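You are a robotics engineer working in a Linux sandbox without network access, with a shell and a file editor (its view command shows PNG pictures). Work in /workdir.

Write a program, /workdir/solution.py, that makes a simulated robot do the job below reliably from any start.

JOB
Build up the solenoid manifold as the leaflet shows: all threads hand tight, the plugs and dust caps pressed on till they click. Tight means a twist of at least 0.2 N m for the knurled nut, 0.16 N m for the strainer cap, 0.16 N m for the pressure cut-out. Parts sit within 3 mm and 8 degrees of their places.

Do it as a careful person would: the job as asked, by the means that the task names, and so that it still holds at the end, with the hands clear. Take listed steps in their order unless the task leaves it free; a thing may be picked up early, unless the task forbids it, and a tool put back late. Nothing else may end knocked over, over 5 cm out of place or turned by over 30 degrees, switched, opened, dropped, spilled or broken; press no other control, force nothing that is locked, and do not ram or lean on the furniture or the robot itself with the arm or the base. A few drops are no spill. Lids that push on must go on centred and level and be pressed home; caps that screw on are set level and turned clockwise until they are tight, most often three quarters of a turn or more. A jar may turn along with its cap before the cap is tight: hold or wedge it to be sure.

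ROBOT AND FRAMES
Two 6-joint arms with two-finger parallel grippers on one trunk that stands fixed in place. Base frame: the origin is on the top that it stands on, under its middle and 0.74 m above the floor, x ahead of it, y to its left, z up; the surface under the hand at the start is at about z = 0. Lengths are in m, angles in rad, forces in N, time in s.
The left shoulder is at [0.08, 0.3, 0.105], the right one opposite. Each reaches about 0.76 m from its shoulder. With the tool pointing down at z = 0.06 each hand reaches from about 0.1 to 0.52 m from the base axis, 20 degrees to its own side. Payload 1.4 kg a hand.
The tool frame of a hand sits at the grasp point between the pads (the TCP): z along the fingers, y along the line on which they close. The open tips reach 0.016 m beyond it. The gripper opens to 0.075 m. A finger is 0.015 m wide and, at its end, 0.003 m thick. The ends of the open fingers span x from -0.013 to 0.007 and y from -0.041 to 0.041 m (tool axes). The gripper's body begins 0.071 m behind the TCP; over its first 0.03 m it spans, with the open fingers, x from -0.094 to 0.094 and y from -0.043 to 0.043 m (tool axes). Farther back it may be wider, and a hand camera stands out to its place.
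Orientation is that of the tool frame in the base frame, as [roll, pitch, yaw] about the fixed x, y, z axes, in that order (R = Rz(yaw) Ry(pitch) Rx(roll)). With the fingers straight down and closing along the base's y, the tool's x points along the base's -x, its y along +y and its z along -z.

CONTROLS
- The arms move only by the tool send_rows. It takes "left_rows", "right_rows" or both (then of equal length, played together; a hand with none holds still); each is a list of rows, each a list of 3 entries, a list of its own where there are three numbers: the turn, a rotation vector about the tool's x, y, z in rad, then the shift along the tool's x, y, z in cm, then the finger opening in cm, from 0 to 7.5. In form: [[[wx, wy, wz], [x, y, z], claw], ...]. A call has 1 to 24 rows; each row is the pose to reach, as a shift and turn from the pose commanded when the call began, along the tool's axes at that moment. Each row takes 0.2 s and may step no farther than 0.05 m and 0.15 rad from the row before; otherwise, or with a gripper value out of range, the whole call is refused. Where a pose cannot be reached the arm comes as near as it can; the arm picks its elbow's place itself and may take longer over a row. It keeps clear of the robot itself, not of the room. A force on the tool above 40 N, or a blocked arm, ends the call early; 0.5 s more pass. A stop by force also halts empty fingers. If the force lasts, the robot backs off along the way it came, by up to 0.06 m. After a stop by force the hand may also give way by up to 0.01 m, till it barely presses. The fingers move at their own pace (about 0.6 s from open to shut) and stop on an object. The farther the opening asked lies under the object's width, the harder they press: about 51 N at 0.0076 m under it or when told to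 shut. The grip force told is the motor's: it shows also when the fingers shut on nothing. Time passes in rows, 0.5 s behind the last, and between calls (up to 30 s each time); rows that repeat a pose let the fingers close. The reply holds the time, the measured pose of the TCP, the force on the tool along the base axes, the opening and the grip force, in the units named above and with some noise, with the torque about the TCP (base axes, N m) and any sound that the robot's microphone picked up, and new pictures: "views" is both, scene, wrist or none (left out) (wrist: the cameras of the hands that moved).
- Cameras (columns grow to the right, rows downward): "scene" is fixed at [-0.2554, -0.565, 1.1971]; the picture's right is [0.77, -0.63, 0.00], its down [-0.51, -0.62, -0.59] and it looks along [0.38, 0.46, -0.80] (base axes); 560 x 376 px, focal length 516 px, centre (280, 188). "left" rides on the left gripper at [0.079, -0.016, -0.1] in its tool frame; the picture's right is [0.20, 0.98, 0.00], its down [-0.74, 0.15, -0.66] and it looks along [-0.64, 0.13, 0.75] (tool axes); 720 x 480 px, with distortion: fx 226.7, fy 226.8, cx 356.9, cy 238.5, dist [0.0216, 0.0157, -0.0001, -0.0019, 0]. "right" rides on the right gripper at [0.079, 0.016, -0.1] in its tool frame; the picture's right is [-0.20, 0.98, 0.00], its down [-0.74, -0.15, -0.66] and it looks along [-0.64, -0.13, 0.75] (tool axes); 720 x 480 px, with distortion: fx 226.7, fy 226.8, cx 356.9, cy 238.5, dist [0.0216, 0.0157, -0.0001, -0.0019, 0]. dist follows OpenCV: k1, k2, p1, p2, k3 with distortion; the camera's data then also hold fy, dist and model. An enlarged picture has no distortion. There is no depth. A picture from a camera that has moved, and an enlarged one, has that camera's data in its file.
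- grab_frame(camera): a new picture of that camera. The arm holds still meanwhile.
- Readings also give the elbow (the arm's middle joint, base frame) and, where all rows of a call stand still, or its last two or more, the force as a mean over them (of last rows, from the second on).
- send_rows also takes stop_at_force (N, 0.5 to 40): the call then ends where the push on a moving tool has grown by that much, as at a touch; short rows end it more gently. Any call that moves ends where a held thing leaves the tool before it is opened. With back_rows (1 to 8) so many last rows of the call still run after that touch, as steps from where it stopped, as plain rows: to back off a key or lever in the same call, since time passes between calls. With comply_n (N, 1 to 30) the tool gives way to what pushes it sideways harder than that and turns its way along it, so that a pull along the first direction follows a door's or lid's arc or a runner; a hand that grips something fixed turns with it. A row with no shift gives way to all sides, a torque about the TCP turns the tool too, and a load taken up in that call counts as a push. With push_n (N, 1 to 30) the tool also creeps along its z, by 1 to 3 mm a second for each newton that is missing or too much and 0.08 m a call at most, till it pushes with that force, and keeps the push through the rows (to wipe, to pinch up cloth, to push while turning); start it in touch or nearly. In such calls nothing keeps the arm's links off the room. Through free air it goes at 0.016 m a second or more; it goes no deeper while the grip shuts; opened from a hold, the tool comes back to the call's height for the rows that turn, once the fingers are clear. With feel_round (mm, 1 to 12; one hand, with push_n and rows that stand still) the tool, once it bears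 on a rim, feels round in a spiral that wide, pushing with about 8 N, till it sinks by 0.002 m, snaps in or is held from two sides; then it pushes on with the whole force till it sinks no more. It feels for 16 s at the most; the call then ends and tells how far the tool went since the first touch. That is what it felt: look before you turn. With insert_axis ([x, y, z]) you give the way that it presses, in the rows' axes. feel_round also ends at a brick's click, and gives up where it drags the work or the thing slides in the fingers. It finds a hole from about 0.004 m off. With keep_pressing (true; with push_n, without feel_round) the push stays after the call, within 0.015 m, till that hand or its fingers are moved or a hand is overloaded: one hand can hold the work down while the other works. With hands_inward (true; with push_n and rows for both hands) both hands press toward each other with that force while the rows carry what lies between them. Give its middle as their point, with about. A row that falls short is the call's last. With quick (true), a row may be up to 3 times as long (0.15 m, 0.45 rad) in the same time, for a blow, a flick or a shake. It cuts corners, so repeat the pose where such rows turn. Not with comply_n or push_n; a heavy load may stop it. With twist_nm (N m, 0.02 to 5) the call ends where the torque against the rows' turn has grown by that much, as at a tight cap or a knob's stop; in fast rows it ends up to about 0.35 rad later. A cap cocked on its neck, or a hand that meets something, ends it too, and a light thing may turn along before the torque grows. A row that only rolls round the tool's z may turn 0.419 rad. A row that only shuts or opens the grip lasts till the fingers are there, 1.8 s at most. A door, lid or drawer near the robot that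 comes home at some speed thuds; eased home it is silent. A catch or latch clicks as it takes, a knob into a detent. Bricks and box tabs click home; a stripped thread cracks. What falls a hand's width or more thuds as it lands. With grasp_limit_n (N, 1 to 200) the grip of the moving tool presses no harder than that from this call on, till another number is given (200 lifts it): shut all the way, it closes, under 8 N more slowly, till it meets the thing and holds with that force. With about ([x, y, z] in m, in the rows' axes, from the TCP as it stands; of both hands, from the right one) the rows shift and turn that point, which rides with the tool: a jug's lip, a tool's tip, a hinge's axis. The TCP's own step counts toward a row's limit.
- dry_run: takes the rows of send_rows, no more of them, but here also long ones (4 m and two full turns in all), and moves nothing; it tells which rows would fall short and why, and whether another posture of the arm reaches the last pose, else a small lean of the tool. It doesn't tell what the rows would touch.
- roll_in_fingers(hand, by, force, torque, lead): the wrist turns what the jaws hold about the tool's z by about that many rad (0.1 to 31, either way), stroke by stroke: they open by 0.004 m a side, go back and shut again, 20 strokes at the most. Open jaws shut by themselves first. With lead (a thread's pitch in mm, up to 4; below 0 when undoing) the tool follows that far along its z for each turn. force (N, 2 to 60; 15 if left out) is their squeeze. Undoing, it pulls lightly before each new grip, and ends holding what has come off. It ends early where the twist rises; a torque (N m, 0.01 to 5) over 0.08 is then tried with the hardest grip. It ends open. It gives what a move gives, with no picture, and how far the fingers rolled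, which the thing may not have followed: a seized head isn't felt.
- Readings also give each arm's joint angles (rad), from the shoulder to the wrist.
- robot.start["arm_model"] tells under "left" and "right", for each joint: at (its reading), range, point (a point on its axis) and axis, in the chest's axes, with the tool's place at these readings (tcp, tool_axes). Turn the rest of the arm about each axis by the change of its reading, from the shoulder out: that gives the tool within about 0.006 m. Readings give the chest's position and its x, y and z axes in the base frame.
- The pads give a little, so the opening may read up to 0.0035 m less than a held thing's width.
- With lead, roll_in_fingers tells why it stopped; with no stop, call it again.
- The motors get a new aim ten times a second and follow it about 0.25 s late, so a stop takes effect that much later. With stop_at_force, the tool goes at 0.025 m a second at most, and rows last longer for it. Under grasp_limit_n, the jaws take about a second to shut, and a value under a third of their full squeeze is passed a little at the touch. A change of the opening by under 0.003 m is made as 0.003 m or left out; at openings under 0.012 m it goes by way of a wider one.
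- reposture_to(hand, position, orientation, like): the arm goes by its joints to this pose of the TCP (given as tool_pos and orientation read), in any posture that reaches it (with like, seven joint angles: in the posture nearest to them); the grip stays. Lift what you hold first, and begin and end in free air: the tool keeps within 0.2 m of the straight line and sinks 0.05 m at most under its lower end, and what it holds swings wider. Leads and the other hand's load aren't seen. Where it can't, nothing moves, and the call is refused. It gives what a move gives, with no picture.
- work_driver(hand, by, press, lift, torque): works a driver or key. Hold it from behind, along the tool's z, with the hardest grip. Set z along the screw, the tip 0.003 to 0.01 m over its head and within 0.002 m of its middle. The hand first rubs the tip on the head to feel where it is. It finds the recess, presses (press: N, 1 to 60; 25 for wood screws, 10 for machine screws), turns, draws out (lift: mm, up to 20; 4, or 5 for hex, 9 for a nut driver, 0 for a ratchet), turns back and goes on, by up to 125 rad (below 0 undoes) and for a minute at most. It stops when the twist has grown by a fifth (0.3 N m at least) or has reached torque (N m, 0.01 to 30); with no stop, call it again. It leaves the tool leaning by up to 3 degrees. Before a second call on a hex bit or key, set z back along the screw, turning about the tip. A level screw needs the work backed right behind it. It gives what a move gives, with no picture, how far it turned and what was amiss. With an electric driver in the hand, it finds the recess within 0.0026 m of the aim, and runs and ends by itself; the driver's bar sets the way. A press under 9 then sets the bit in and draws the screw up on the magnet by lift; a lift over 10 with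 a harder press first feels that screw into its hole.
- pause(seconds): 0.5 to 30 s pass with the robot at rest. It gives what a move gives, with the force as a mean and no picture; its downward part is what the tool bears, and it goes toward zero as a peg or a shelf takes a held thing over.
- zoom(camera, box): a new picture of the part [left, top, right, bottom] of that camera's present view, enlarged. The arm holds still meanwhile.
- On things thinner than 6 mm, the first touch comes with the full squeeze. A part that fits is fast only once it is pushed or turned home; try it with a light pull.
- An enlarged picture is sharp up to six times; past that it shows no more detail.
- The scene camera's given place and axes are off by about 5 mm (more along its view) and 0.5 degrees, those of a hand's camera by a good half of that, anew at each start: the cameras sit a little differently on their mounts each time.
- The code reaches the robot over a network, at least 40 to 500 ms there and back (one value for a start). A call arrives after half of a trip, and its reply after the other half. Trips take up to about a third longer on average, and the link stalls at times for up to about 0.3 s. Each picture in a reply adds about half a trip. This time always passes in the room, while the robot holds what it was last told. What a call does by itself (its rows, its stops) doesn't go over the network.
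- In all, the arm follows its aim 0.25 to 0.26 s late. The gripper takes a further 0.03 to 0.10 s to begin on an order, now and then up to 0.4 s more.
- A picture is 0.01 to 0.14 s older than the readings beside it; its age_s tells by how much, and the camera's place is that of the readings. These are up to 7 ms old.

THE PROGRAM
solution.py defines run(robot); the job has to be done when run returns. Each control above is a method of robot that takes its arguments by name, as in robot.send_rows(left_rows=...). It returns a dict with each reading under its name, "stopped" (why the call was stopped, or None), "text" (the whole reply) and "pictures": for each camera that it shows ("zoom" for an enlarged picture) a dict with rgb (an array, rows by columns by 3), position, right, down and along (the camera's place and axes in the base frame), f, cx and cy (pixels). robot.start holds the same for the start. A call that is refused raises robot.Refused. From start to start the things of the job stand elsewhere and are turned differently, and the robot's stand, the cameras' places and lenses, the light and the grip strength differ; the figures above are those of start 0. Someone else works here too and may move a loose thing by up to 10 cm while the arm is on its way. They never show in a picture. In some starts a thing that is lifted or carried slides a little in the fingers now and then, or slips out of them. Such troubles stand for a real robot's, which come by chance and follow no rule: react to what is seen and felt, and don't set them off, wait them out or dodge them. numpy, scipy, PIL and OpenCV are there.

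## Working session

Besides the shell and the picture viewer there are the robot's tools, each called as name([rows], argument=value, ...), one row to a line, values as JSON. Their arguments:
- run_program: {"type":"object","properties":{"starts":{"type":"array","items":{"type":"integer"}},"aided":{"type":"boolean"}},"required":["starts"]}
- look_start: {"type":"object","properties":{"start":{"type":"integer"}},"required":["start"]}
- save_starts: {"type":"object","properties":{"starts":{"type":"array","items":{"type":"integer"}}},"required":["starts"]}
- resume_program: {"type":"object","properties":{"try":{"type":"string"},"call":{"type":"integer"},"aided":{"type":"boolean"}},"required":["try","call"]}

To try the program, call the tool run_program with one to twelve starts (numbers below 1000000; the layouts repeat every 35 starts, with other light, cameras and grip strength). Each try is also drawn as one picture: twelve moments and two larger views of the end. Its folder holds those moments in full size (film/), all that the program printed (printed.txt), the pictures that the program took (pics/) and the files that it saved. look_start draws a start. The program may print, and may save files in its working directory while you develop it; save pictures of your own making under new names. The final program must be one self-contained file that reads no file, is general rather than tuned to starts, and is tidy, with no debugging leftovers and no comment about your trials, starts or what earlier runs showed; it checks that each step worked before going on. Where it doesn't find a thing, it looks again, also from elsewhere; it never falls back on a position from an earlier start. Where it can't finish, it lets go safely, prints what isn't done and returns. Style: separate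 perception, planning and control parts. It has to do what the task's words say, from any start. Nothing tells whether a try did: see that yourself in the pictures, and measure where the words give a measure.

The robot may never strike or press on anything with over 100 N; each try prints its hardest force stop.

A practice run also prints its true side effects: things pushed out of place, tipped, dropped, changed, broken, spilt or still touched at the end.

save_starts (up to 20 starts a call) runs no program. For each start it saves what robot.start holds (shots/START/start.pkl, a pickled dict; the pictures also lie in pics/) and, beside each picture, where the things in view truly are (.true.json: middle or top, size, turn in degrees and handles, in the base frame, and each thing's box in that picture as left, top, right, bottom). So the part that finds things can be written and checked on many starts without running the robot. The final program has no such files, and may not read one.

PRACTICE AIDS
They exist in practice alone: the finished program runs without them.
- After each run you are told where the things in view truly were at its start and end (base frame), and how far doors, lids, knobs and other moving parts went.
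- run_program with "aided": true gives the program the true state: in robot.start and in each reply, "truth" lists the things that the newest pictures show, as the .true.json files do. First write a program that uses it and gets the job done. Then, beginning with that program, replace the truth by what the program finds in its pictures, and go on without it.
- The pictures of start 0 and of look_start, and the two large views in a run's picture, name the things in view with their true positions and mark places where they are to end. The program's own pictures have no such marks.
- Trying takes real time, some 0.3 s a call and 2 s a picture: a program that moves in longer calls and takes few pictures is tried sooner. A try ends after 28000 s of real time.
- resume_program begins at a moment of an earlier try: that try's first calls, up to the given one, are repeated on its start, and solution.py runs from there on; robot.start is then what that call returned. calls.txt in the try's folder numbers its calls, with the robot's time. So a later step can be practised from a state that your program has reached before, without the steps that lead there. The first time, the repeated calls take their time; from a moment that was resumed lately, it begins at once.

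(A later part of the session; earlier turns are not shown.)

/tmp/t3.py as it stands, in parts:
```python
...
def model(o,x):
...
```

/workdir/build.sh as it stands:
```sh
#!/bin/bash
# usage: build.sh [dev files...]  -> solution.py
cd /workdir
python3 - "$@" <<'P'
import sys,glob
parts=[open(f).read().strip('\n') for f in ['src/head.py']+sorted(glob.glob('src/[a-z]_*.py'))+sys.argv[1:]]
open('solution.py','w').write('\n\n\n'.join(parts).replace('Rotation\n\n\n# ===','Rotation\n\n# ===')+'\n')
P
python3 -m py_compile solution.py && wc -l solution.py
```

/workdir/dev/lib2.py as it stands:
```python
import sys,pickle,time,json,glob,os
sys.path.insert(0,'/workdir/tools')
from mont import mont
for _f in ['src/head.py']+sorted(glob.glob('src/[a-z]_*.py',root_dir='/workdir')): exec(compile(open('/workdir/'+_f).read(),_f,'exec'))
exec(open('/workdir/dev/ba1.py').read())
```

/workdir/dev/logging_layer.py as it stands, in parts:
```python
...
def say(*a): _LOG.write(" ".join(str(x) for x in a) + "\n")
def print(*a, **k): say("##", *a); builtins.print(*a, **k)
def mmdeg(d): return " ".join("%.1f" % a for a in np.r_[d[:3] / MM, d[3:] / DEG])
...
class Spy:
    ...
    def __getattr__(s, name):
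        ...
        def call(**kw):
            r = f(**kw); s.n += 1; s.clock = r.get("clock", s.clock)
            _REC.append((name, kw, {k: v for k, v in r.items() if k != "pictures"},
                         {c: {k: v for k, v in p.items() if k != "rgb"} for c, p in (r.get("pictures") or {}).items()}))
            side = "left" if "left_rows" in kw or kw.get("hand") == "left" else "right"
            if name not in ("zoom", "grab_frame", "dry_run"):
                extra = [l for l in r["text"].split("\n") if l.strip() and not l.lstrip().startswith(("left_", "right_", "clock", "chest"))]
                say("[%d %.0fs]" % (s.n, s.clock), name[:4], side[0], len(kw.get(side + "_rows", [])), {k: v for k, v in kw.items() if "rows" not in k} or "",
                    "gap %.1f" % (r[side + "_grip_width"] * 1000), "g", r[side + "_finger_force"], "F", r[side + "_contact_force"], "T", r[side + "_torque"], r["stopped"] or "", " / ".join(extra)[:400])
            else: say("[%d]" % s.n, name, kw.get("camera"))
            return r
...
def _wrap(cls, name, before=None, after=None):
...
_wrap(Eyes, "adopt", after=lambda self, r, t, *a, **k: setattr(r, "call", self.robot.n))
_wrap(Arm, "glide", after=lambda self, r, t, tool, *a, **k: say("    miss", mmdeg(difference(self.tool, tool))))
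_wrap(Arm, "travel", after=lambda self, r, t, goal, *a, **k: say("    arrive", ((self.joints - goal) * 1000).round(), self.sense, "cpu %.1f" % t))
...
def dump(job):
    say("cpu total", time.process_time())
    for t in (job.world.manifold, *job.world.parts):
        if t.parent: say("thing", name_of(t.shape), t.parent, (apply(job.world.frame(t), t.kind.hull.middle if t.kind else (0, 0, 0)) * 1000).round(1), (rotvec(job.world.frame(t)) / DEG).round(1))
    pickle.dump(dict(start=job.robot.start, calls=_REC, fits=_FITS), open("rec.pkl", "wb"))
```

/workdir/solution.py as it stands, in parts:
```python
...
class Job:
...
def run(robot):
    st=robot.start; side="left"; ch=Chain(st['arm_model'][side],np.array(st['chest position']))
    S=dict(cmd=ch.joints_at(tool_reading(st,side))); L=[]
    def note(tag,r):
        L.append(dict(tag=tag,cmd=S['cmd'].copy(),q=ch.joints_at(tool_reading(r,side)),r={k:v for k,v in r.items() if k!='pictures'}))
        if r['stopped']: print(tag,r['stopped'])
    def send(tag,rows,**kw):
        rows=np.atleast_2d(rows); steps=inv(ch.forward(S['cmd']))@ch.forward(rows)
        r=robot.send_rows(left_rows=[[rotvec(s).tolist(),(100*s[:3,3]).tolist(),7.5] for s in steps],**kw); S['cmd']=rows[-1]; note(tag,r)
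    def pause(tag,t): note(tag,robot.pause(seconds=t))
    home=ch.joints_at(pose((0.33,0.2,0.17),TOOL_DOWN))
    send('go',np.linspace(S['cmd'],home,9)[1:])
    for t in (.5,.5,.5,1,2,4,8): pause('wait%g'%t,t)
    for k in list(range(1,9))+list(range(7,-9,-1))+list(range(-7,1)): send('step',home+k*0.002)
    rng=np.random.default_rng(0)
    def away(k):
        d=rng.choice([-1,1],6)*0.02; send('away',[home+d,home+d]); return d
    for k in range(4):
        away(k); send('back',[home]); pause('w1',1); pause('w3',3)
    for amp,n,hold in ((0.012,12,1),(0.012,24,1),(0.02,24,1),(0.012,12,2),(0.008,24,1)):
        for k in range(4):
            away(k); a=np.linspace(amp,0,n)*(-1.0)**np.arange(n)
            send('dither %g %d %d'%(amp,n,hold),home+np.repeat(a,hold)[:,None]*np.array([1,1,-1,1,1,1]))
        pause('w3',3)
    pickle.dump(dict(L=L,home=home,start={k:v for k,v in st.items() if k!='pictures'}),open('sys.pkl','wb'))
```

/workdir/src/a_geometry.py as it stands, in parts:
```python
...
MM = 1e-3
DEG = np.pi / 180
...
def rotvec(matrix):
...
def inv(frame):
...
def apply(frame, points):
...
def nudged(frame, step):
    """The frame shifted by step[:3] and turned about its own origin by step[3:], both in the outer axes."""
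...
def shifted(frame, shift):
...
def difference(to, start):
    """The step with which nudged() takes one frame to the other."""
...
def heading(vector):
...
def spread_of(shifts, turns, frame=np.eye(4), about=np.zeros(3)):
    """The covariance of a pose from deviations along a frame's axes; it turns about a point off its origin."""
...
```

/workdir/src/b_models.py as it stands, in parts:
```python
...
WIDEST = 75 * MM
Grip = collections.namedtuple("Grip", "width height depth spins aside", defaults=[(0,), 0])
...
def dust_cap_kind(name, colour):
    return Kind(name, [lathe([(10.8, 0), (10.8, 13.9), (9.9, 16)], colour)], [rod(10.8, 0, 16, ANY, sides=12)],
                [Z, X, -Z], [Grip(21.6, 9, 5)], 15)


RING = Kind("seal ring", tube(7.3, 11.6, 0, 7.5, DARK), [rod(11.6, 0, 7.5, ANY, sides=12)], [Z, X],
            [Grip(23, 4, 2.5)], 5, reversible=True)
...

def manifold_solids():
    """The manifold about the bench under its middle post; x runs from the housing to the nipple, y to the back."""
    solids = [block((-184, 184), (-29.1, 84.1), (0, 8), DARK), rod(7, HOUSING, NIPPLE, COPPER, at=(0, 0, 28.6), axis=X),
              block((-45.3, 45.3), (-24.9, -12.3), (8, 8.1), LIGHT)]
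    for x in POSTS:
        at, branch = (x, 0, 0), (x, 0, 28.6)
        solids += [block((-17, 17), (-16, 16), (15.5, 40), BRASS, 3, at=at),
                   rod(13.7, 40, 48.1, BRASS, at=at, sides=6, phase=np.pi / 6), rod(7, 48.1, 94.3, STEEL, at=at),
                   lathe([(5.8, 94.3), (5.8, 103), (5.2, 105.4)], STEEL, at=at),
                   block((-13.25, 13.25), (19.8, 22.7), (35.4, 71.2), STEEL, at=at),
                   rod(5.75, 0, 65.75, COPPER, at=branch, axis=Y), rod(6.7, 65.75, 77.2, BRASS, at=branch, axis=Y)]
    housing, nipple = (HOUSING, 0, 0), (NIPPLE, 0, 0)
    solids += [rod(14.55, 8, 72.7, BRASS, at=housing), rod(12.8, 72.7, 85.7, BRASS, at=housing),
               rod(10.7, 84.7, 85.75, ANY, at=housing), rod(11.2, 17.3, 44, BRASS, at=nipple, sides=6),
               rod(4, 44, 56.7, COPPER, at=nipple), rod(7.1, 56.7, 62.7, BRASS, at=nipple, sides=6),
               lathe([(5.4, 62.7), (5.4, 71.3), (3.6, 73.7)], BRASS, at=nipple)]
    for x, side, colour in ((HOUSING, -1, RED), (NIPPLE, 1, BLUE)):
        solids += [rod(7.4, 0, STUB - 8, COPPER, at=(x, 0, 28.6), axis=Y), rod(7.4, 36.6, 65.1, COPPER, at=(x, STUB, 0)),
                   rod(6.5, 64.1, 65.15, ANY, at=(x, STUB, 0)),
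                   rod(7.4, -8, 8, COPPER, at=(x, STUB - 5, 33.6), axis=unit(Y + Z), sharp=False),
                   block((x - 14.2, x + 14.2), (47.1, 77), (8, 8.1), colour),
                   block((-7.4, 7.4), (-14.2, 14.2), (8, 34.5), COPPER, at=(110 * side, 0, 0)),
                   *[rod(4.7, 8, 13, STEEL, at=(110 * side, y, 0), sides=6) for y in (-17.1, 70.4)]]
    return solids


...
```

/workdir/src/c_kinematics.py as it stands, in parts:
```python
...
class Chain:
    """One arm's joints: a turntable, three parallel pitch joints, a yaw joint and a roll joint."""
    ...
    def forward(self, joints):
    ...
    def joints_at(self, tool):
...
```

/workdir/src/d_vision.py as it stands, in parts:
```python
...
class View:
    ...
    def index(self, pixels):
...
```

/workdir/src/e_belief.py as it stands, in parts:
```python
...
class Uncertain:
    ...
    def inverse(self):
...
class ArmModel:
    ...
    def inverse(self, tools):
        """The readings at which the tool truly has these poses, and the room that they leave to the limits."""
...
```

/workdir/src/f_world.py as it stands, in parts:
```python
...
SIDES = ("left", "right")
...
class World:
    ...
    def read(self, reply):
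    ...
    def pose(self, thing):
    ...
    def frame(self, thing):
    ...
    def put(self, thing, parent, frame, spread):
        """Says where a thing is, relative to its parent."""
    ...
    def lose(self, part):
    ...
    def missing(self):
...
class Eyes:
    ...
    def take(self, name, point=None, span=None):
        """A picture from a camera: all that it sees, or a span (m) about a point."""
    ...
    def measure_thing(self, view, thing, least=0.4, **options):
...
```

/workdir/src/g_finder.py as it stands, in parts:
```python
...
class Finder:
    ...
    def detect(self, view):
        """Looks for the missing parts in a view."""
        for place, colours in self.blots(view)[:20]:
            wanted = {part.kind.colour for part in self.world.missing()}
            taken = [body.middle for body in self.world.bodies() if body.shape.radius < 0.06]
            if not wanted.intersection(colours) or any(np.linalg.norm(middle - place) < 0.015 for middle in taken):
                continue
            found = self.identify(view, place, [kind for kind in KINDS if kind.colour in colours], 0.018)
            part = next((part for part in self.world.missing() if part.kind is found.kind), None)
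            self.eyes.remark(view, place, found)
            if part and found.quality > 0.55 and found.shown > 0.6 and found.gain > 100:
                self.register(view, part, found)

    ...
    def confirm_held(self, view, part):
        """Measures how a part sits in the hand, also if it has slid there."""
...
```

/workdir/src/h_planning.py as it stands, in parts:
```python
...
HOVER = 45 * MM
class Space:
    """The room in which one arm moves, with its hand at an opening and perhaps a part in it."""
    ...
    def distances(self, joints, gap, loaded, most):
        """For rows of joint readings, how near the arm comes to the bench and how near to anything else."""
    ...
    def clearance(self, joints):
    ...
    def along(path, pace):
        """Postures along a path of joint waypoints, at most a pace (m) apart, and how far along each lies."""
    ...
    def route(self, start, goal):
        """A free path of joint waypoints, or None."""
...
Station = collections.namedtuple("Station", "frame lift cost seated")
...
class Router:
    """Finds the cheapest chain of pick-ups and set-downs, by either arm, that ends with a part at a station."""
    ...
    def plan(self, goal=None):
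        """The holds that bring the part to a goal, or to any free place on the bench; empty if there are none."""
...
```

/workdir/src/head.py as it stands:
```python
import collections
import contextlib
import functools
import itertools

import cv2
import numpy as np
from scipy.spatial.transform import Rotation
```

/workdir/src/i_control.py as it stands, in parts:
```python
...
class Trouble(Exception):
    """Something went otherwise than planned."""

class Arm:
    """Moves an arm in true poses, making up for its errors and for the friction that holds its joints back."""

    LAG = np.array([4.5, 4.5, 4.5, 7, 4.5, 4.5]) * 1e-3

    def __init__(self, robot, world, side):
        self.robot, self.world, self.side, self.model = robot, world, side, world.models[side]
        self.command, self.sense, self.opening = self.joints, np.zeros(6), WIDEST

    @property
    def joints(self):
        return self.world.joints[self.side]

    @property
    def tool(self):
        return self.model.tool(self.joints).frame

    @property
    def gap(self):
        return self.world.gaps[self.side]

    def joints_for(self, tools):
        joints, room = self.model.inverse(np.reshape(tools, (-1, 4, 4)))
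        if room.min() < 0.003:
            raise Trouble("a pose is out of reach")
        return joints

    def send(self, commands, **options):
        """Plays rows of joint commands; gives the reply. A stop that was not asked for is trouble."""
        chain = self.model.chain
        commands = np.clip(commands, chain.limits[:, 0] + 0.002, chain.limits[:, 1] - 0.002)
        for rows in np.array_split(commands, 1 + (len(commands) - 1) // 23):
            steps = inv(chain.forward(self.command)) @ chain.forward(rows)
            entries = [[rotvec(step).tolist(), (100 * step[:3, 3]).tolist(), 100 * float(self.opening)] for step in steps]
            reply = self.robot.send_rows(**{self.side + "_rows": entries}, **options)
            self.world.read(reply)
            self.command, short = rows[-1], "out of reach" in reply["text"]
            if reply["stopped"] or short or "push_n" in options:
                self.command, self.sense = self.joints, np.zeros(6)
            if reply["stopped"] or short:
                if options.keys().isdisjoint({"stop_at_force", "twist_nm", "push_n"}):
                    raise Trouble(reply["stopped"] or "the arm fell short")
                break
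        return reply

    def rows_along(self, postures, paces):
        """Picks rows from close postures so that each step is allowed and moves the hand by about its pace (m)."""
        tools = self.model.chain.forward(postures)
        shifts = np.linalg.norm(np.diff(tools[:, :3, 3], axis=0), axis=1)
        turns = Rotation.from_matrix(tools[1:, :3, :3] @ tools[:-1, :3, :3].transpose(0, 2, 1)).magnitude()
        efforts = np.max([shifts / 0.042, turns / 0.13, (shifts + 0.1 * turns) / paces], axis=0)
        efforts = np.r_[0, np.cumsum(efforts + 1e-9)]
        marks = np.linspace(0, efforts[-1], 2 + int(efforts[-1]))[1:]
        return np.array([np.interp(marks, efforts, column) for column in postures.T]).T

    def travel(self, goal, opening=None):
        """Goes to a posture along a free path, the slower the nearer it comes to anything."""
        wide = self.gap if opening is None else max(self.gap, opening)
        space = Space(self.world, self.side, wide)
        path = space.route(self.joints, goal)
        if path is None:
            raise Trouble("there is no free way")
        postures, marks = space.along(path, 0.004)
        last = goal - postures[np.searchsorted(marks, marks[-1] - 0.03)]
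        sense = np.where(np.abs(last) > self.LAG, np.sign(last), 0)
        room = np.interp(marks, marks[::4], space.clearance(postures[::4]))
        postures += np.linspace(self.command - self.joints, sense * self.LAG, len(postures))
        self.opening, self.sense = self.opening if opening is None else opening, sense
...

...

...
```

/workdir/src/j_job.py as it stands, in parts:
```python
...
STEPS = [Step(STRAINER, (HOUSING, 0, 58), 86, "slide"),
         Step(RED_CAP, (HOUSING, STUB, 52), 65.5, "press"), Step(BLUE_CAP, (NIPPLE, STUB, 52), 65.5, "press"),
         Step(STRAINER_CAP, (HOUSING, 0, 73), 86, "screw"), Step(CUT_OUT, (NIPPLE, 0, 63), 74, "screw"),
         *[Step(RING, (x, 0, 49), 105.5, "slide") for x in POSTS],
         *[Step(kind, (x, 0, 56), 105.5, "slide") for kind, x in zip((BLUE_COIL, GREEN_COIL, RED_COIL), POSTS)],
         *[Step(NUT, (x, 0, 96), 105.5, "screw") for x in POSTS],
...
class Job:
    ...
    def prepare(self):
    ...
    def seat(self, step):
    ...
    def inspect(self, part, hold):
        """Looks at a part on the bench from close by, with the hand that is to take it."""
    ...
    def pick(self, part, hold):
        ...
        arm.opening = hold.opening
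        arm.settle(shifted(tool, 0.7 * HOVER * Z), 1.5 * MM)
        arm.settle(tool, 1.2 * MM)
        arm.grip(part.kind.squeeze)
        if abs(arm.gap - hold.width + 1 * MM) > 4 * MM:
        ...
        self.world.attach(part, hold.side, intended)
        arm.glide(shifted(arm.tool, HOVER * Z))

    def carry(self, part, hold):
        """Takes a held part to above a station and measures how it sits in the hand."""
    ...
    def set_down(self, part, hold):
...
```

```bash
cd /workdir; python3 - <<'E'
s=open('dev/sysid.py').read()
a=s.index("    for t in (.5"); b=s.index("    pickle.dump")
s=s[:a]+'''    pause('w',1)
    for k in range(8): send('still1',[home])
    for k in range(5): send('still10',[home]*10)
    H=ch.forward(home); at=lambda d:ch.joints_at(shifted(H,np.array(d)*MM))
    for k in range(1,13): send('y%.1f'%(0.4*k),[at((0,0.4*k,0))]*3)
    for k in range(8):
        send('up',[at((0,0,5)),at((0,0,10)),at((0,0,10))]); send('down',[at((0,0,z)) for z in (8,6,4,2,0,0,0,0)])
    for k in range(6):
        send('up',[at((0,0,5)),at((0,0,10)),at((0,0,10))]); send('slowdown',[at((0,0,z)) for z in [*np.linspace(10,0,20),0,0,0]])
    for k in range(8):
        send('up',[at((0,0,5)),at((0,0,10)),at((0,0,10))]); n=14;a=np.r_[np.linspace(0.012,0,n)*(-1.0)**np.arange(n),0,0]
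        send('dith',home+a[:,None]*np.array([1,1,-1,1,1,1]))
'''+s[b:]
s=s.replace('0.2,0.17','0.2,0.14').replace("if r['stopped']:","if r['stopped'] or 'reach' in r['text']:")
open('dev/sysid.py','w').write(s)
E
./build.sh dev/sysid.py
```

```text
1781 solution.py
```

run_program(starts=[0,3])

```text
start 0: the program ran to its end; ended at 151 s after 71 calls; force stops 0; side effects: none; picture: runs/014_start0/film.png
truly, at the start (base frame, m): seal ring middle [0.221, 0.168, 0.004], turned 94.0 degrees; valve coil middle [0.174, 0.244, 0.02], turned -83.0 degrees; seal ring middle [0.328, 0.429, 0.004], turned 26.0 degrees; valve coil middle [0.252, 0.263, 0.02], turned 174.0 degrees; seal ring middle [0.377, 0.496, 0.004], turned 117.0 degrees; valve coil middle [0.451, 0.272, 0.02], turned -176.0 degrees; mesh strainer middle [0.502, 0.408, 0.024], turned 157.0 degrees; knurled nut middle [0.087, 0.135, 0.008], turned 127.0 degrees; coil plug middle [0.244, 0.093, 0.013], turned -1.0 degrees; knurled nut middle [0.145, 0.039, 0.008], turned -115.0 degrees; coil plug middle [0.357, 0.045, 0.021], turned 24.0 degrees; knurled nut middle [0.457, 0.031, 0.008], turned 108.0 degrees; coil plug middle [0.181, -0.092, 0.013], turned 8.0 degrees; strainer cap middle [0.275, 0.642, 0.014], turned -152.0 degrees; pressure cut-out middle [0.227, -0.3, 0.013], turned -18.0 degrees; dust cap middle [0.458, 0.095, 0.008], turned -158.0 degrees
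truly, at the end (base frame, m): seal ring middle [0.221, 0.168, 0.004], turned 94.0 degrees; valve coil middle [0.174, 0.244, 0.02], turned -83.0 degrees; seal ring middle [0.328, 0.429, 0.004], turned 26.0 degrees; valve coil middle [0.252, 0.263, 0.02], turned 174.0 degrees; seal ring middle [0.377, 0.496, 0.004], turned 117.0 degrees; valve coil middle [0.451, 0.272, 0.02], turned -176.0 degrees; knurled nut middle [0.087, 0.135, 0.008], turned 127.0 degrees; coil plug middle [0.244, 0.093, 0.013], turned -1.0 degrees; knurled nut middle [0.145, 0.039, 0.008], turned -115.0 degrees; coil plug middle [0.357, 0.045, 0.021], turned 24.0 degrees; knurled nut middle [0.457, 0.031, 0.008], turned 108.0 degrees; coil plug middle [0.181, -0.092, 0.013], turned 8.0 degrees; strainer cap middle [0.275, 0.642, 0.014], turned -152.0 degrees; pressure cut-out middle [0.227, -0.3, 0.013], turned -18.0 degrees; dust cap middle [0.458, 0.095, 0.008], turned -158.0 degrees; dust cap middle [-0.011, -0.108, 0.008], turned 52.0 degrees

start 3: the program ran to its end; ended at 160 s after 71 calls; force stops 0; side effects: none; picture: runs/014_start3/film.png
truly, at the start (base frame, m): seal ring middle [0.274, 0.461, 0.004], turned -28.0 degrees; valve coil middle [0.202, 0.47, 0.02], turned 125.0 degrees; seal ring middle [0.315, 0.598, 0.004], turned -174.0 degrees; valve coil middle [0.393, 0.547, 0.02], turned -90.0 degrees; seal ring middle [0.575, 0.459, 0.004], turned -145.0 degrees; valve coil middle [0.356, 0.686, 0.02], turned -19.0 degrees; mesh strainer middle [0.121, 0.547, 0.024], turned 9.0 degrees; knurled nut middle [0.345, -0.172, 0.008], turned 38.0 degrees; coil plug middle [0.367, -0.096, 0.013], turned -11.0 degrees; coil plug middle [0.227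, 0.123, 0.013], turned 161.0 degrees; knurled nut middle [0.287, -0.289, 0.008], turned -98.0 degrees; coil plug middle [0.154, -0.197, 0.013], turned 166.0 degrees; strainer cap middle [0.203, 0.263, 0.014], turned -29.0 degrees; pressure cut-out middle [0.215, -0.055, 0.013], turned -76.0 degrees; dust cap middle [0.055, -0.087, 0.008], turned 156.0 degrees; dust cap middle [0.143, -0.157, 0.008], turned 84.0 degrees
truly, at the end (base frame, m): seal ring middle [0.274, 0.461, 0.004], turned -28.0 degrees; valve coil middle [0.202, 0.47, 0.02], turned 125.0 degrees; seal ring middle [0.315, 0.598, 0.004], turned -174.0 degrees; valve coil middle [0.393, 0.547, 0.02], turned -90.0 degrees; seal ring middle [0.575, 0.459, 0.004], turned -145.0 degrees; valve coil middle [0.356, 0.686, 0.02], turned -19.0 degrees; mesh strainer middle [0.121, 0.547, 0.024], turned 9.0 degrees; knurled nut middle [0.345, -0.172, 0.008], turned 38.0 degrees; coil plug middle [0.367, -0.096, 0.013], turned -11.0 degrees; knurled nut middle [0.287, -0.289, 0.008], turned -98.0 degrees; coil plug middle [0.154, -0.197, 0.013], turned 166.0 degrees; strainer cap middle [0.203, 0.263, 0.014], turned -29.0 degrees; pressure cut-out middle [0.215, -0.055, 0.013], turned -76.0 degrees; dust cap middle [0.055, -0.087, 0.008], turned 156.0 degrees; dust cap middle [0.143, -0.157, 0.008], turned 84.0 degrees; plug holder middle [0.29, -0.103, 0.011], turned -95.0 degrees
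```

```bash
cd /workdir; python3 - <<'E'
exec(open('/workdir/dev/rl.py').read())
A=[pickle.load(open('runs/014_start%d/sys.pkl'%s,'rb')) for s in (0,3)]
f=lambda v,p=1:' '.join(('%5.'+str(p)+'f')%x for x in v)
for i,ab in enumerate(zip(A[0]['L'],A[1]['L'])):
    if ab[0]['tag']=='up' and i>34: continue
    s='%-9s'%ab[0]['tag']
    for a,S in zip(ab,A):
        st=S['start'];ch=Chain(st['arm_model']['left'],np.array(st['chest position']))
        s+='|'+f((a['q']-a['cmd'])*1000,0)+' :'+f(difference(ch.forward(a['q']),ch.forward(S['home']))[:3]*1000)
    print(s)
E
```

```text
go       |   -2     1     0    -2    -6    -5 :  0.4  -0.3  -0.4|   -2    11   -10     0    -5    -3 :  2.4  -1.0  -0.6
w        |   -1    -1     6    -4    -6    -5 : -0.5  -0.3  -1.1|   -1    11   -11     1    -5    -3 :  2.3  -1.1  -0.6
still1   |   -1    -1     6    -4    -6    -5 : -0.5  -0.3  -1.1|   -1    11   -11     1    -5    -3 :  2.3  -1.1  -0.6
still1   |   -1    -1     6    -4    -6    -5 : -0.5  -0.3  -1.1|   -1    11   -11     1    -5    -3 :  2.3  -1.1  -0.6
still1   |   -1    -1     6    -4    -6    -5 : -0.5  -0.3  -1.1|   -1    11   -11     1    -5    -3 :  2.3  -1.1  -0.6
still1   |   -1    -1     6    -4    -6    -5 : -0.5  -0.3  -1.1|   -1    11   -11     1    -5    -3 :  2.3  -1.1  -0.6
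still1   |   -1    -1     6    -4    -6    -5 : -0.5  -0.3  -1.1|   -1    11   -11     1    -5    -3 :  2.3  -1.1  -0.6
still1   |   -1    -1     6    -4    -6    -5 : -0.5  -0.3  -1.1|   -1    11   -11     1    -5    -3 :  2.3  -1.1  -0.6
still1   |   -1    -1     6    -4    -6    -5 : -0.5  -0.3  -1.1|   -1    11   -11     1    -5    -3 :  2.3  -1.1  -0.6
still1   |   -1    -1     6    -4    -6    -5 : -0.5  -0.3  -1.1|   -1    11   -11     1    -5    -3 :  2.3  -1.1  -0.6
still10  |   -1    -1     6    -4    -6    -5 : -0.5  -0.3  -1.1|   -1    11   -11     1    -5    -3 :  2.3  -1.1  -0.6
still10  |   -1    -1     6    -4    -6    -5 : -0.5  -0.3  -1.1|   -1    11   -11     1    -5    -3 :  2.3  -1.1  -0.6
still10  |   -1    -1     6    -4    -6    -5 : -0.5  -0.3  -1.1|   -1    11   -11     1    -5    -3 :  2.3  -1.1  -0.6
still10  |   -1    -1     6    -4    -6    -5 : -0.5  -0.3  -1.1|   -1    11   -11     1    -5    -3 :  2.3  -1.1  -0.6
still10  |   -1    -1     6    -4    -6    -5 : -0.5  -0.3  -1.1|   -1    11   -11     1    -5    -3 :  2.3  -1.1  -0.6
y0.4     |   -0    -0     5    -4    -6    -4 : -0.5  -0.3  -1.1|   -1    10    -6     1    -7    -3 :  1.2  -0.8  -1.3
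y0.8     |   -0     2     3    -2    -7    -2 : -0.5   0.0  -1.1|   -2    11    -7     1    -7    -2 :  1.5  -0.4  -1.3
y1.2     |   -1     2     2    -1    -7    -2 : -0.3   0.5  -0.7|   -0    12    -8     1    -7    -1 :  1.5  -0.4  -1.3
y1.6     |    0     2     2    -1    -7    -1 : -0.4   0.5  -0.7|    1    12    -9     1    -7     0 :  1.5  -0.4  -1.3
y2.0     |    1     2     0    -0    -7     1 : -0.3   0.7  -0.6|   -0     9    -6     2    -7    -1 :  0.8   0.6  -0.9
y2.4     |    2     3    -0    -0    -7     2 : -0.3   0.7  -0.6|    1     9    -7     2    -7     0 :  0.8   0.6  -0.9
y2.8     |    3     3    -1    -0    -7     4 : -0.3   0.7  -0.6|    1     8    -6     2    -7     2 :  0.6   0.9  -0.6
y3.2     |    2     3    -0    -0    -7     0 : -0.3   1.6  -0.6|    2     8    -7     3    -7     3 :  0.6   0.9  -0.6
y3.6     |    3     3    -1    -0    -7     1 : -0.3   1.6  -0.6|    4     9    -7     3    -7     4 :  0.6   0.9  -0.6
y4.0     |    4     4    -1    -0    -7     3 : -0.3   1.6  -0.6|    2     7    -2    -0    -7     1 :  0.1   1.9  -1.4
y4.4     |    5     4    -2    -0    -7     4 : -0.3   1.6  -0.6|    4     7    -2    -0    -7     2 :  0.1   1.9  -1.4
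y4.8     |    4     2    -1    -1    -6     2 : -0.1   2.6  -0.4|    2     7    -3    -1    -7     0 :  0.6   2.9  -1.2
up       |   -4    -6     5    -5    -5    -6 :  0.1   0.6  10.6|   -3    -2     6    -6    -6    -5 :  0.1   0.1   9.1
down     |   -4     0    -2     2    -6    -5 : -0.0   0.3   0.6|   -2     2    -3     3    -7    -3 : -0.3  -0.5   0.2
up       |   -2    -4    11    -9    -5    -4 : -0.4   0.1   8.4|   -2    -1     7    -4    -7    -3 : -0.6  -0.1   8.8
down     |   -2    -1     3    -2    -6    -4 : -0.4  -0.1  -0.3|   -2     2    -2     3    -7    -3 : -0.3  -0.4   0.2
up       |   -1    -4    13   -11    -5    -3 : -0.6  -0.3   8.0|   -1    -2     3    -4    -7    -3 : -0.1  -0.8   9.8
down     |   -2    -1     4    -1    -7    -4 : -0.7  -0.1  -0.6|   -1     2    -5     5    -6    -2 :  0.0  -0.6   0.9
up       |   -0    -5    10    -8    -5    -2 : -0.8  -0.5   8.8|   -2     1     2    -5    -6    -2 :  0.7  -0.7   9.2
down     |   -2    -1    -4     0    -6    -4 :  0.6  -0.4   1.0|   -2     4    -3     4    -7    -3 : -0.3  -0.5  -0.2
down     |   -1     0    -4     4    -6    -3 : -0.2  -0.4   1.0|   -1     3    -4     4    -7    -2 : -0.1  -0.7   0.2
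down     |   -2    -1    -4     2    -6    -3 :  0.3  -0.5   1.2|   -3     5    -8     6    -7    -2 :  0.4  -0.4   0.8
down     |   -1    -1    -4     4    -4    -3 : -0.2  -0.3   1.4|   -2     4    -4     4    -7    -4 : -0.2  -0.5  -0.1
down     |   -2    -2    -1    -0    -6    -2 :  0.3  -0.3   0.9|   -1     3    -6     6    -7    -2 : -0.2  -0.8   0.8
slowdown |   -2    -1    -2    -0    -6    -2 :  0.4  -0.5   0.9|   -2     2    -7     6    -6    -3 :  0.2  -0.4   1.2
slowdown |   -1    -2     0     1    -6    -3 : -0.6  -0.3   0.5|   -2     3    -5     5    -7    -2 : -0.1  -0.5   0.5
slowdown |   -1    -0    -4     5    -6    -3 : -0.4  -0.5   1.2|   -2     2    -8     5    -7    -2 :  0.5  -0.6   1.5
slowdown |    0    -1    -4     5    -6    -3 : -0.6  -0.8   1.4|   -1     4   -13     9    -7    -2 :  0.7  -1.0   2.1
slowdown |   -1    -1     4    -1    -7    -3 : -0.8  -0.5  -0.6|   -2     5    -9     7    -7    -2 :  0.4  -0.7   0.8
slowdown |    0    -1    -7     6    -5    -2 : -0.2  -0.8   2.0|   -2     4    -5     4    -7    -3 :  0.3  -0.5   0.1
dith     |    1     3    -4     1     2    -1 :  0.6  -0.2  -0.0|    1     1     2    -0    -0     2 : -0.3  -0.2  -0.6
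dith     |   -1    -2     5    -3     2     1 : -0.3   0.6  -0.8|   -1     1    -2     2     2    -2 :  0.4   0.6   0.2
dith     |    2    -2     4     2     1     1 : -1.3  -0.0  -0.2|    1     0     1    -2     2     3 :  0.2  -0.2  -0.5
dith     |   -0     3    -1     1     1    -2 :  0.2   0.2  -0.4|    1     1     1    -1     2     1 :  0.1  -0.0  -0.5
dith     |    3     1     0     2     3     2 : -0.5  -0.2  -0.3|    3     1     1     1     3     2 : -0.5  -0.2  -0.4
dith     |   -2    -0     3     0     1    -4 : -0.3   1.0  -0.5|    0     5    -3     2     0    -0 :  0.2  -0.1  -0.6
dith     |    1     1     3    -1     1     2 : -0.3  -0.0  -0.8|    1    -3     4    -2     2    -2 : -0.5   0.3   0.0
dith     |   -1    -1     2     1     1     0 : -0.5   0.7  -0.3|   -1    -1     2     0    -1    -2 : -0.5   0.3  -0.3
```

```bash
cd /workdir; python3 - <<'E'
s=open('src/i_control.py').read()
a=s.index("class Arm:")
s=s[:a]+'''class Arm:
    """Moves an arm in true poses. Its commands lead the readings by what friction and weight hold the joints back."""

    MOST_LEAD = 0.025

    def __init__(self, robot, world, side):
        self.robot, self.world, self.side, self.model = robot, world, side, world.models[side]
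        self.command, self.lead, self.opening = self.joints, np.zeros(6), WIDEST
        self.doubt, self.heard = 0.0, ""

    @property
    def joints(self):
        return self.world.joints[self.side]

    @property
    def tool(self):
        return self.model.tool(self.joints).frame

    @property
    def gap(self):
        return self.world.gaps[self.side]

    def joints_for(self, tools):
        joints, room = self.model.inverse(np.reshape(tools, (-1, 4, 4)))
        if room.min() < 0.003:
            raise Trouble("a pose is out of reach")
        return joints

    def send(self, commands, **options):
        """Plays rows of joint commands and gives the reply. A stop that was not asked for is trouble."""
        chain = self.model.chain
        commands = np.clip(commands, chain.limits[:, 0] + 0.004, chain.limits[:, 1] - 0.004)
        for rows in np.array_split(commands, 1 + (len(commands) - 1) // 24):
            steps = inv(chain.forward(self.command)) @ chain.forward(rows)
            entries = [[rotvec(step).tolist(), (100 * step[:3, 3]).tolist(), 100 * float(self.opening)] for step in steps]
            reply = self.robot.send_rows(**{self.side + "_rows": entries}, **options)
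            self.world.read(reply)
            self.command, self.force = rows[-1], np.array(reply[self.side + "_contact_force"])
            self.heard += reply["text"]
            if reply["stopped"] or "out of reach" in reply["text"]:
                self.command, self.lead, self.doubt = self.joints, np.zeros(6), 1.0
                if "twist_nm" not in options:
                    raise Trouble(reply["stopped"] or "the arm fell short")
                break
        return reply

    def rows_along(self, postures, paces):
        """Picks rows from close postures so that each step is allowed and moves the hand by about its pace (m)."""
        tools = self.model.chain.forward(postures)
        shifts = np.linalg.norm(np.diff(tools[:, :3, 3], axis=0), axis=1)
        turns = Rotation.from_matrix(tools[1:, :3, :3] @ tools[:-1, :3, :3].transpose(0, 2, 1)).magnitude()
        swings = np.abs(np.diff(postures, axis=0)).max(1)
        efforts = np.max([shifts / 0.042, turns / 0.13, (shifts + 0.06 * swings) / paces], axis=0)
        efforts = np.r_[0, np.cumsum(efforts + 1e-9)]
        marks = np.linspace(0, efforts[-1], 2 + int(efforts[-1]))[1:]
        return np.array([np.interp(marks, efforts, column) for column in postures.T]).T

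    def travel(self, goal, opening=None):
        """Goes to a posture along a free path, the slower the nearer it comes to anything or to its end."""
        space = Space(self.world, self.side, self.gap if opening is None else max(self.gap, opening))
        path = space.route(self.joints, goal)
        if path is None:
            raise Trouble("there is no free way")
        postures, marks = space.along(path, 0.004)
        room = np.minimum(np.interp(marks, marks[::4], space.clearance(postures[::4])), 0.6 * (marks[-1] - marks))
        postures += np.linspace(self.command - self.joints, np.zeros(6), len(postures))
        self.opening, self.lead = self.opening if opening is None else opening, np.zeros(6)
        self.send(np.r_[self.rows_along(postures, np.clip(1.5 * room[1:], 0.012, 0.07)), [goal]])
        self.reckon()

    def reckon(self):
        """After a stop the command is not known; in free air it lies close to the reading."""
        self.command = self.command + self.doubt * (self.joints - self.command)
        self.doubt /= 1 + self.doubt

    def follow(self, tools, pace=0.012, rests=2, **options):
        """Moves the command through true poses that lie close together."""
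        rows = self.rows_along(np.r_[[self.command], self.joints_for(tools) + self.lead], pace)
        return self.send(np.r_[rows, rows[[-1] * rests]], **options)

    def glide(self, tool, pace=0.012, **options):
        """Moves the command along a straight line to a true pose."""
        start = self.model.tool(self.command - self.lead).frame
        way = difference(tool, start)
        return self.follow([nudged(start, share * way) for share in np.linspace(0, 1, 12)[1:]], pace, **options)

    def settle(self, tool, within, pace=0.012, tries=5):
        """Glides to a true pose in free air and corrects until the tool is there to within a distance (m)."""
        for _ in range(tries):
            self.glide(tool, pace)
            self.lead = np.clip(self.command - self.joints, -self.MOST_LEAD, self.MOST_LEAD)
            if np.linalg.norm(difference(tool, self.tool) * [1, 1, 0.4, 0.02, 0.02, 0.01]) < within:
                break

    def stay(self, rows=1, **options):
        return self.send(self.command[None].repeat(rows, 0), **options)

    def grip(self, force, opening=0.0):
        self.opening = opening
        return self.stay(2, grasp_limit_n=force)

    def release(self, opening):
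        self.opening = min(opening, WIDEST)
        return self.stay(1)
'''
open('src/i_control.py','w').write(s)
s=open('src/j_job.py').read()
s=s.replace('arm.grip(part.kind.squeeze)','arm.grip(part.kind.squeeze) if part.kind is not RING else arm.grip(200, 22 * MM)')
s=s.replace('''        arm.settle(shifted(tool, 0.7 * HOVER * Z), 1.5 * MM)
        arm.settle(tool, 1.2 * MM)''','''        arm.settle(shifted(tool, 0.6 * HOVER * Z), 1.5 * MM)
        arm.settle(shifted(tool, 4 * MM * Z), 1.5 * MM)
        arm.settle(tool, 0.7 * MM, 0.004, 3)''')
s=s.replace('''        arm.glide(shifted(arm.tool, HOVER * Z))

    def carry''','''        arm.glide(shifted(arm.tool, HOVER * Z), rests=0)

    def carry''')
open('src/j_job.py','w').write(s)
s=open('src/g_finder.py').read().replace('found.shown > 0.6','found.shown > 0.5'); open('src/g_finder.py','w').write(s)
s=open('src/b_models.py').read().replace('[Grip(21.6, 9, 5)], 15)','[Grip(21.6, 9, 5)], 35)'); open('src/b_models.py','w').write(s)
s=open('dev/logging_layer.py').read()
s=s.replace('not l.lstrip().startswith(("left_", "right_", "clock", "chest"))]','not l.lstrip().startswith(("left_", "right_", "clock", "chest", "left joints", "right joints", "stopped"))]')
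s=s.replace('r["stopped"] or "", " / "','(r["stopped"] or "")[:110], " / "').replace(' self.sense,','')
s=s.replace('''            side = "left" if''','''            if r.get("truth"): s.truth = r["truth"]
            side = "left" if''')
s=s.replace('''_wrap(Arm, "glide", after=lambda self, r, t, tool, *a, **k: say("    miss", mmdeg(difference(self.tool, tool))))''','''_wrap(Arm, "glide", after=lambda self, r, t, tool, *a, **k: say("    miss", mmdeg(difference(self.tool, tool))))''')
open('dev/logging_layer.py','w').write(s)
E
python3 -c "
import json;d=json.load(open('/workdir/shots/0/pics/'+[f for f in __import__('os').listdir('/workdir/shots/0/pics') if 'scene.true' in f][0]));print(str(d)[:900])"
cat > dev/exp2.py <<'E'

def truth_near(job, point):
    T = job.robot.truth or []
    T = [t for t in T if "middle" in t and np.linalg.norm((np.array(t["middle"]) - point)[:2]) < 0.025]
    return " ; ".join("%s %s %s" % (t["name"], t["middle"], {k: v for k, v in t.items() if k not in ("name", "middle", "box", "size", "boxes")}) for t in T)[:400]

def fit_on(self, part, hold, step):
    world, eyes = self.world, self.eyes
    spin = inv(hold.station.frame) @ hold.tool @ world.belief.values[part]
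    arm = self.carry(part, hold)
    at = lambda z: self.seat(step) @ pose((z - step.place[2]) * MM * Z) @ spin @ inv(world.belief.values[part])
    def where(tag=""):
        f = inv(world.frame(world.manifold)) @ world.frame(part)
        d = (f[:3, 3] / MM - (*step.place[:2], 0))
        say("    AT", tag, d.round(1), "tilt", (f[:2, 2] / DEG).round(1), "F", arm.force); return d[2]
    def look(held=True):
        view = eyes.take(arm.side, apply(world.frame(part), part.shape.middle), 0.2)
        eyes.measure_thing(view, world.manifold)
        if held: self.finder.confirm_held(view, part)
        say("    TRUTH", truth_near(self, self.seat(step)[:3, 3])); where("look")
    def wiggle(z, r):
        t = at(z); n = 20
        arm.follow([shifted(t, r * min(1, 0.5 + k / 20, (n - 1 - k) / 3) * np.array([np.cos(k * 1.1), np.sin(k * 1.1), 0])) for k in range(n)], 0.005, 2)
    arm.settle(at(step.mouth + 6), 1 * MM, 0.004)
    look()
    arm.settle(at(step.mouth + 3), 0.5 * MM, 0.004); where("hover")
    if step.method == "slide":
        z = step.mouth + 3
        while z > step.place[2]:
            z = max(step.place[2], z - (8 if z > step.mouth - 15 else 20))
            arm.glide(at(z), 0.003)
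            if where(z) > z + 2.5:
                wiggle(max(z, where() - 3.5), 3 * MM); arm.glide(at(z), 0.003)
                if where("wiggled") > z + 2.5: break
            if z > step.mouth - 15: look()
        arm.glide(at(where()), 0.003)
    elif step.method == "press":
        arm.heard = ""
        for z in np.arange(step.mouth - 2, step.place[2] - 16, -3.0):
            arm.glide(at(z), 0.002); where(z)
            if "click" in arm.heard or arm.force[2] > 28: break
            if z > step.mouth - 6: look()
        look()
        arm.glide(at(where()), 0.003)
    else:
        centre = self.seat(step)[:3, 3]
        about = lambda a: pose(centre, a * Z) @ pose(-centre)
        angles = np.arange(-3, 3.01, 0.1); j, room = arm.model.inverse(np.array([about(a) @ at(step.mouth + 3) for a in angles]))
        ok = (room > 0.04) & (np.abs(j[:, 5]) < 1.3)
        ok[ok] = Space(world, arm.side, hold.opening).distances(j[ok], hold.opening, False, 0.02)[1] > 0.006
        lo, hi = angles[ok].min(), angles[ok].max(); say("    range", lo, hi, ok.sum())
        arm.follow([about(a) @ at(step.mouth + 3) for a in np.linspace(0, hi, 12)], 0.02); look()
        arm.settle(about(hi) @ at(step.mouth + 3), 0.5 * MM, 0.004)
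        z = step.mouth + 3
        while z > step.place[2] - 2:
            z -= 2.5; arm.glide(about(hi) @ at(z), 0.002)
            if where(z) > z + 2.5: break
        look()
        held = world.belief.values[part]
        for stroke in range(10):
            z = where("stroke")
            r = arm.follow([about(a) @ at(z - 1.5) for a in np.linspace(hi, lo, 24)], 0.01, twist_nm=0.25)
            a = heading((arm.tool @ inv(at(z)))[:3, 0]); where("turned %.2f" % (hi - a))
            look(stroke < 2)
            if r["stopped"]:
                for k in range(5):
                    a -= 0.08; arm.glide(about(a) @ at(where()), 0.004); look(False)
                    if a < lo: break
                if hi - a < 1.2: break
            z = where(); arm.release(hold.opening)
            arm.follow([about(b) @ at(z) for b in np.linspace(a, hi, 24)], 0.02)
            arm.settle(about(hi) @ at(z), 0.8 * MM, 0.004)
            arm.grip(part.kind.squeeze)
    z = where("end")
    arm.release(hold.opening)
    world.put(part, "manifold", pose(np.array([*step.place[:2], step.place[2] if step.method == "slide" else z]) * MM), spread_of([1 * MM, 1 * MM, 5 * MM], 2 * DEG))
    arm.glide(shifted(arm.tool, (step.mouth - z + 20) * MM * Z) if step.method == "slide" else shifted(arm.tool, 0.02 * Z))
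    view = eyes.take(arm.side, apply(world.frame(part), part.shape.middle), 0.2)
    eyes.measure_thing(view, world.manifold); eyes.measure_thing(view, part, retries=6)
    say("    TRUTH", truth_near(self, self.seat(step)[:3, 3]))
    print("seated", part.kind.name, (world.belief.values[part][:3, 3] / MM).round(1))
Job.fit_on = fit_on
_wrap(Job, "fit_on", before=lambda self, part, *a, **k: say("== fit_on", part.kind.name))

def do(self, step):
    world = self.world; refused = []
    goal = Station(self.seat(step), (step.mouth - step.place[2] + 10) * MM, 0, True)
    part = min((part for part in world.parts if part.kind is step.kind and part.parent == "bench"),
               key=lambda part: np.linalg.norm(world.frame(part)[:3, 3] - goal.frame[:3, 3]))
    for _ in range(14):
        if part.parent == "manifold": return
        holds = Router(world, part, refused).plan(goal._replace(frame=self.seat(step)))
        if not holds: raise Trouble("no plan")
        try:
            if part.parent == "bench":
                self.inspect(part, holds[0])
                self.pick(part, Router(world, part, refused).plan(goal._replace(frame=self.seat(step)))[0])
            elif holds[0].station.seated: self.fit_on(part, holds[0], step)
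            else: self.set_down(part, holds[0])
        except Trouble as t:
            print("trouble", str(t)[:80]); refused.append((holds[0].side, holds[0].tool))
            if "free way" not in str(t):
                arm = self.arms[holds[0].side]; arm.release(holds[0].opening); world.lose(part); arm.glide(shifted(arm.tool, 0.02 * Z)); return
Job.do = do
def run(robot):
    job = Job(Spy(robot))
    try:
        job.prepare()
        print("missing", [p.kind.name for p in job.world.missing()])
        for step in STEPS:
            try: job.do(step)
            except Exception:
                print(traceback.format_exc()[-100:]); say(traceback.format_exc())
                if any(job.world.held(s) for s in SIDES): break
    except Exception: print(traceback.format_exc())
    dump(job)
E
./build.sh dev/logging_layer.py dev/exp2.py
```

```text
{'time_s': 0.0, 'things': [{'name': 'seal ring', 'centre': [0.221, 0.168, 0.004], 'size': [0.023, 0.023, 0.008], 'yaw': 94.0, 'tilt': 0, 'foot_top_z': [0.0, 0.008], 'box': [246, 186, 255, 195]}, {'name': 'valve coil', 'centre': [0.174, 0.244, 0.02], 'size': [0.038, 0.071, 0.04], 'yaw': -83.0, 'tilt': 0, 'foot_top_z': [0.0, 0.04], 'box': [209, 164, 235, 192]}, {'name': 'seal ring', 'centre': [0.328, 0.429, 0.004], 'size': [0.023, 0.023, 0.008], 'yaw': 26.0, 'tilt': 0, 'foot_top_z': [0.0, 0.008], 'box': [224, 118, 232, 125]}, {'name': 'valve coil', 'centre': [0.252, 0.263, 0.02], 'size': [0.038, 0.071, 0.04], 'yaw': 174.0, 'tilt': 0, 'foot_top_z': [0.0, 0.04], 'box': [229, 152, 251, 176]}, {'name': 'seal ring', 'centre': [0.377, 0.496, 0.004], 'size': [0.023, 0.023, 0.008], 'yaw': 117.0, 'tilt': 0, 'foot_top_z': [0.0, 0.008], 'box': [224, 99, 232, 106]}, {'name': 'valve coil', 'centre': [0
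1931 solution.py
```

```bash
cd /workdir; python3 - <<'E'
s=open('dev/exp2.py').read()
a=s.index("def truth_near"); b=s.index("def fit_on")
s=s[:a]+'''def truth_near(job, point):
    T = job.robot.truth or []
    if isinstance(T, dict): T = T.get("things", [])
    T = [t for t in T if "centre" in t and np.linalg.norm((np.array(t["centre"]) - point)[:2]) < 0.025 and t["centre"][2] > 0.03]
    return " ; ".join("%s %s" % (t["name"], " ".join(str(v) for k, v in t.items() if k not in ("name", "box", "size", "boxes"))) for t in T)[:400]

'''+s[b:]
open('dev/exp2.py','w').write(s)
E
./build.sh dev/logging_layer.py dev/exp2.py
```

```text
1932 solution.py
```

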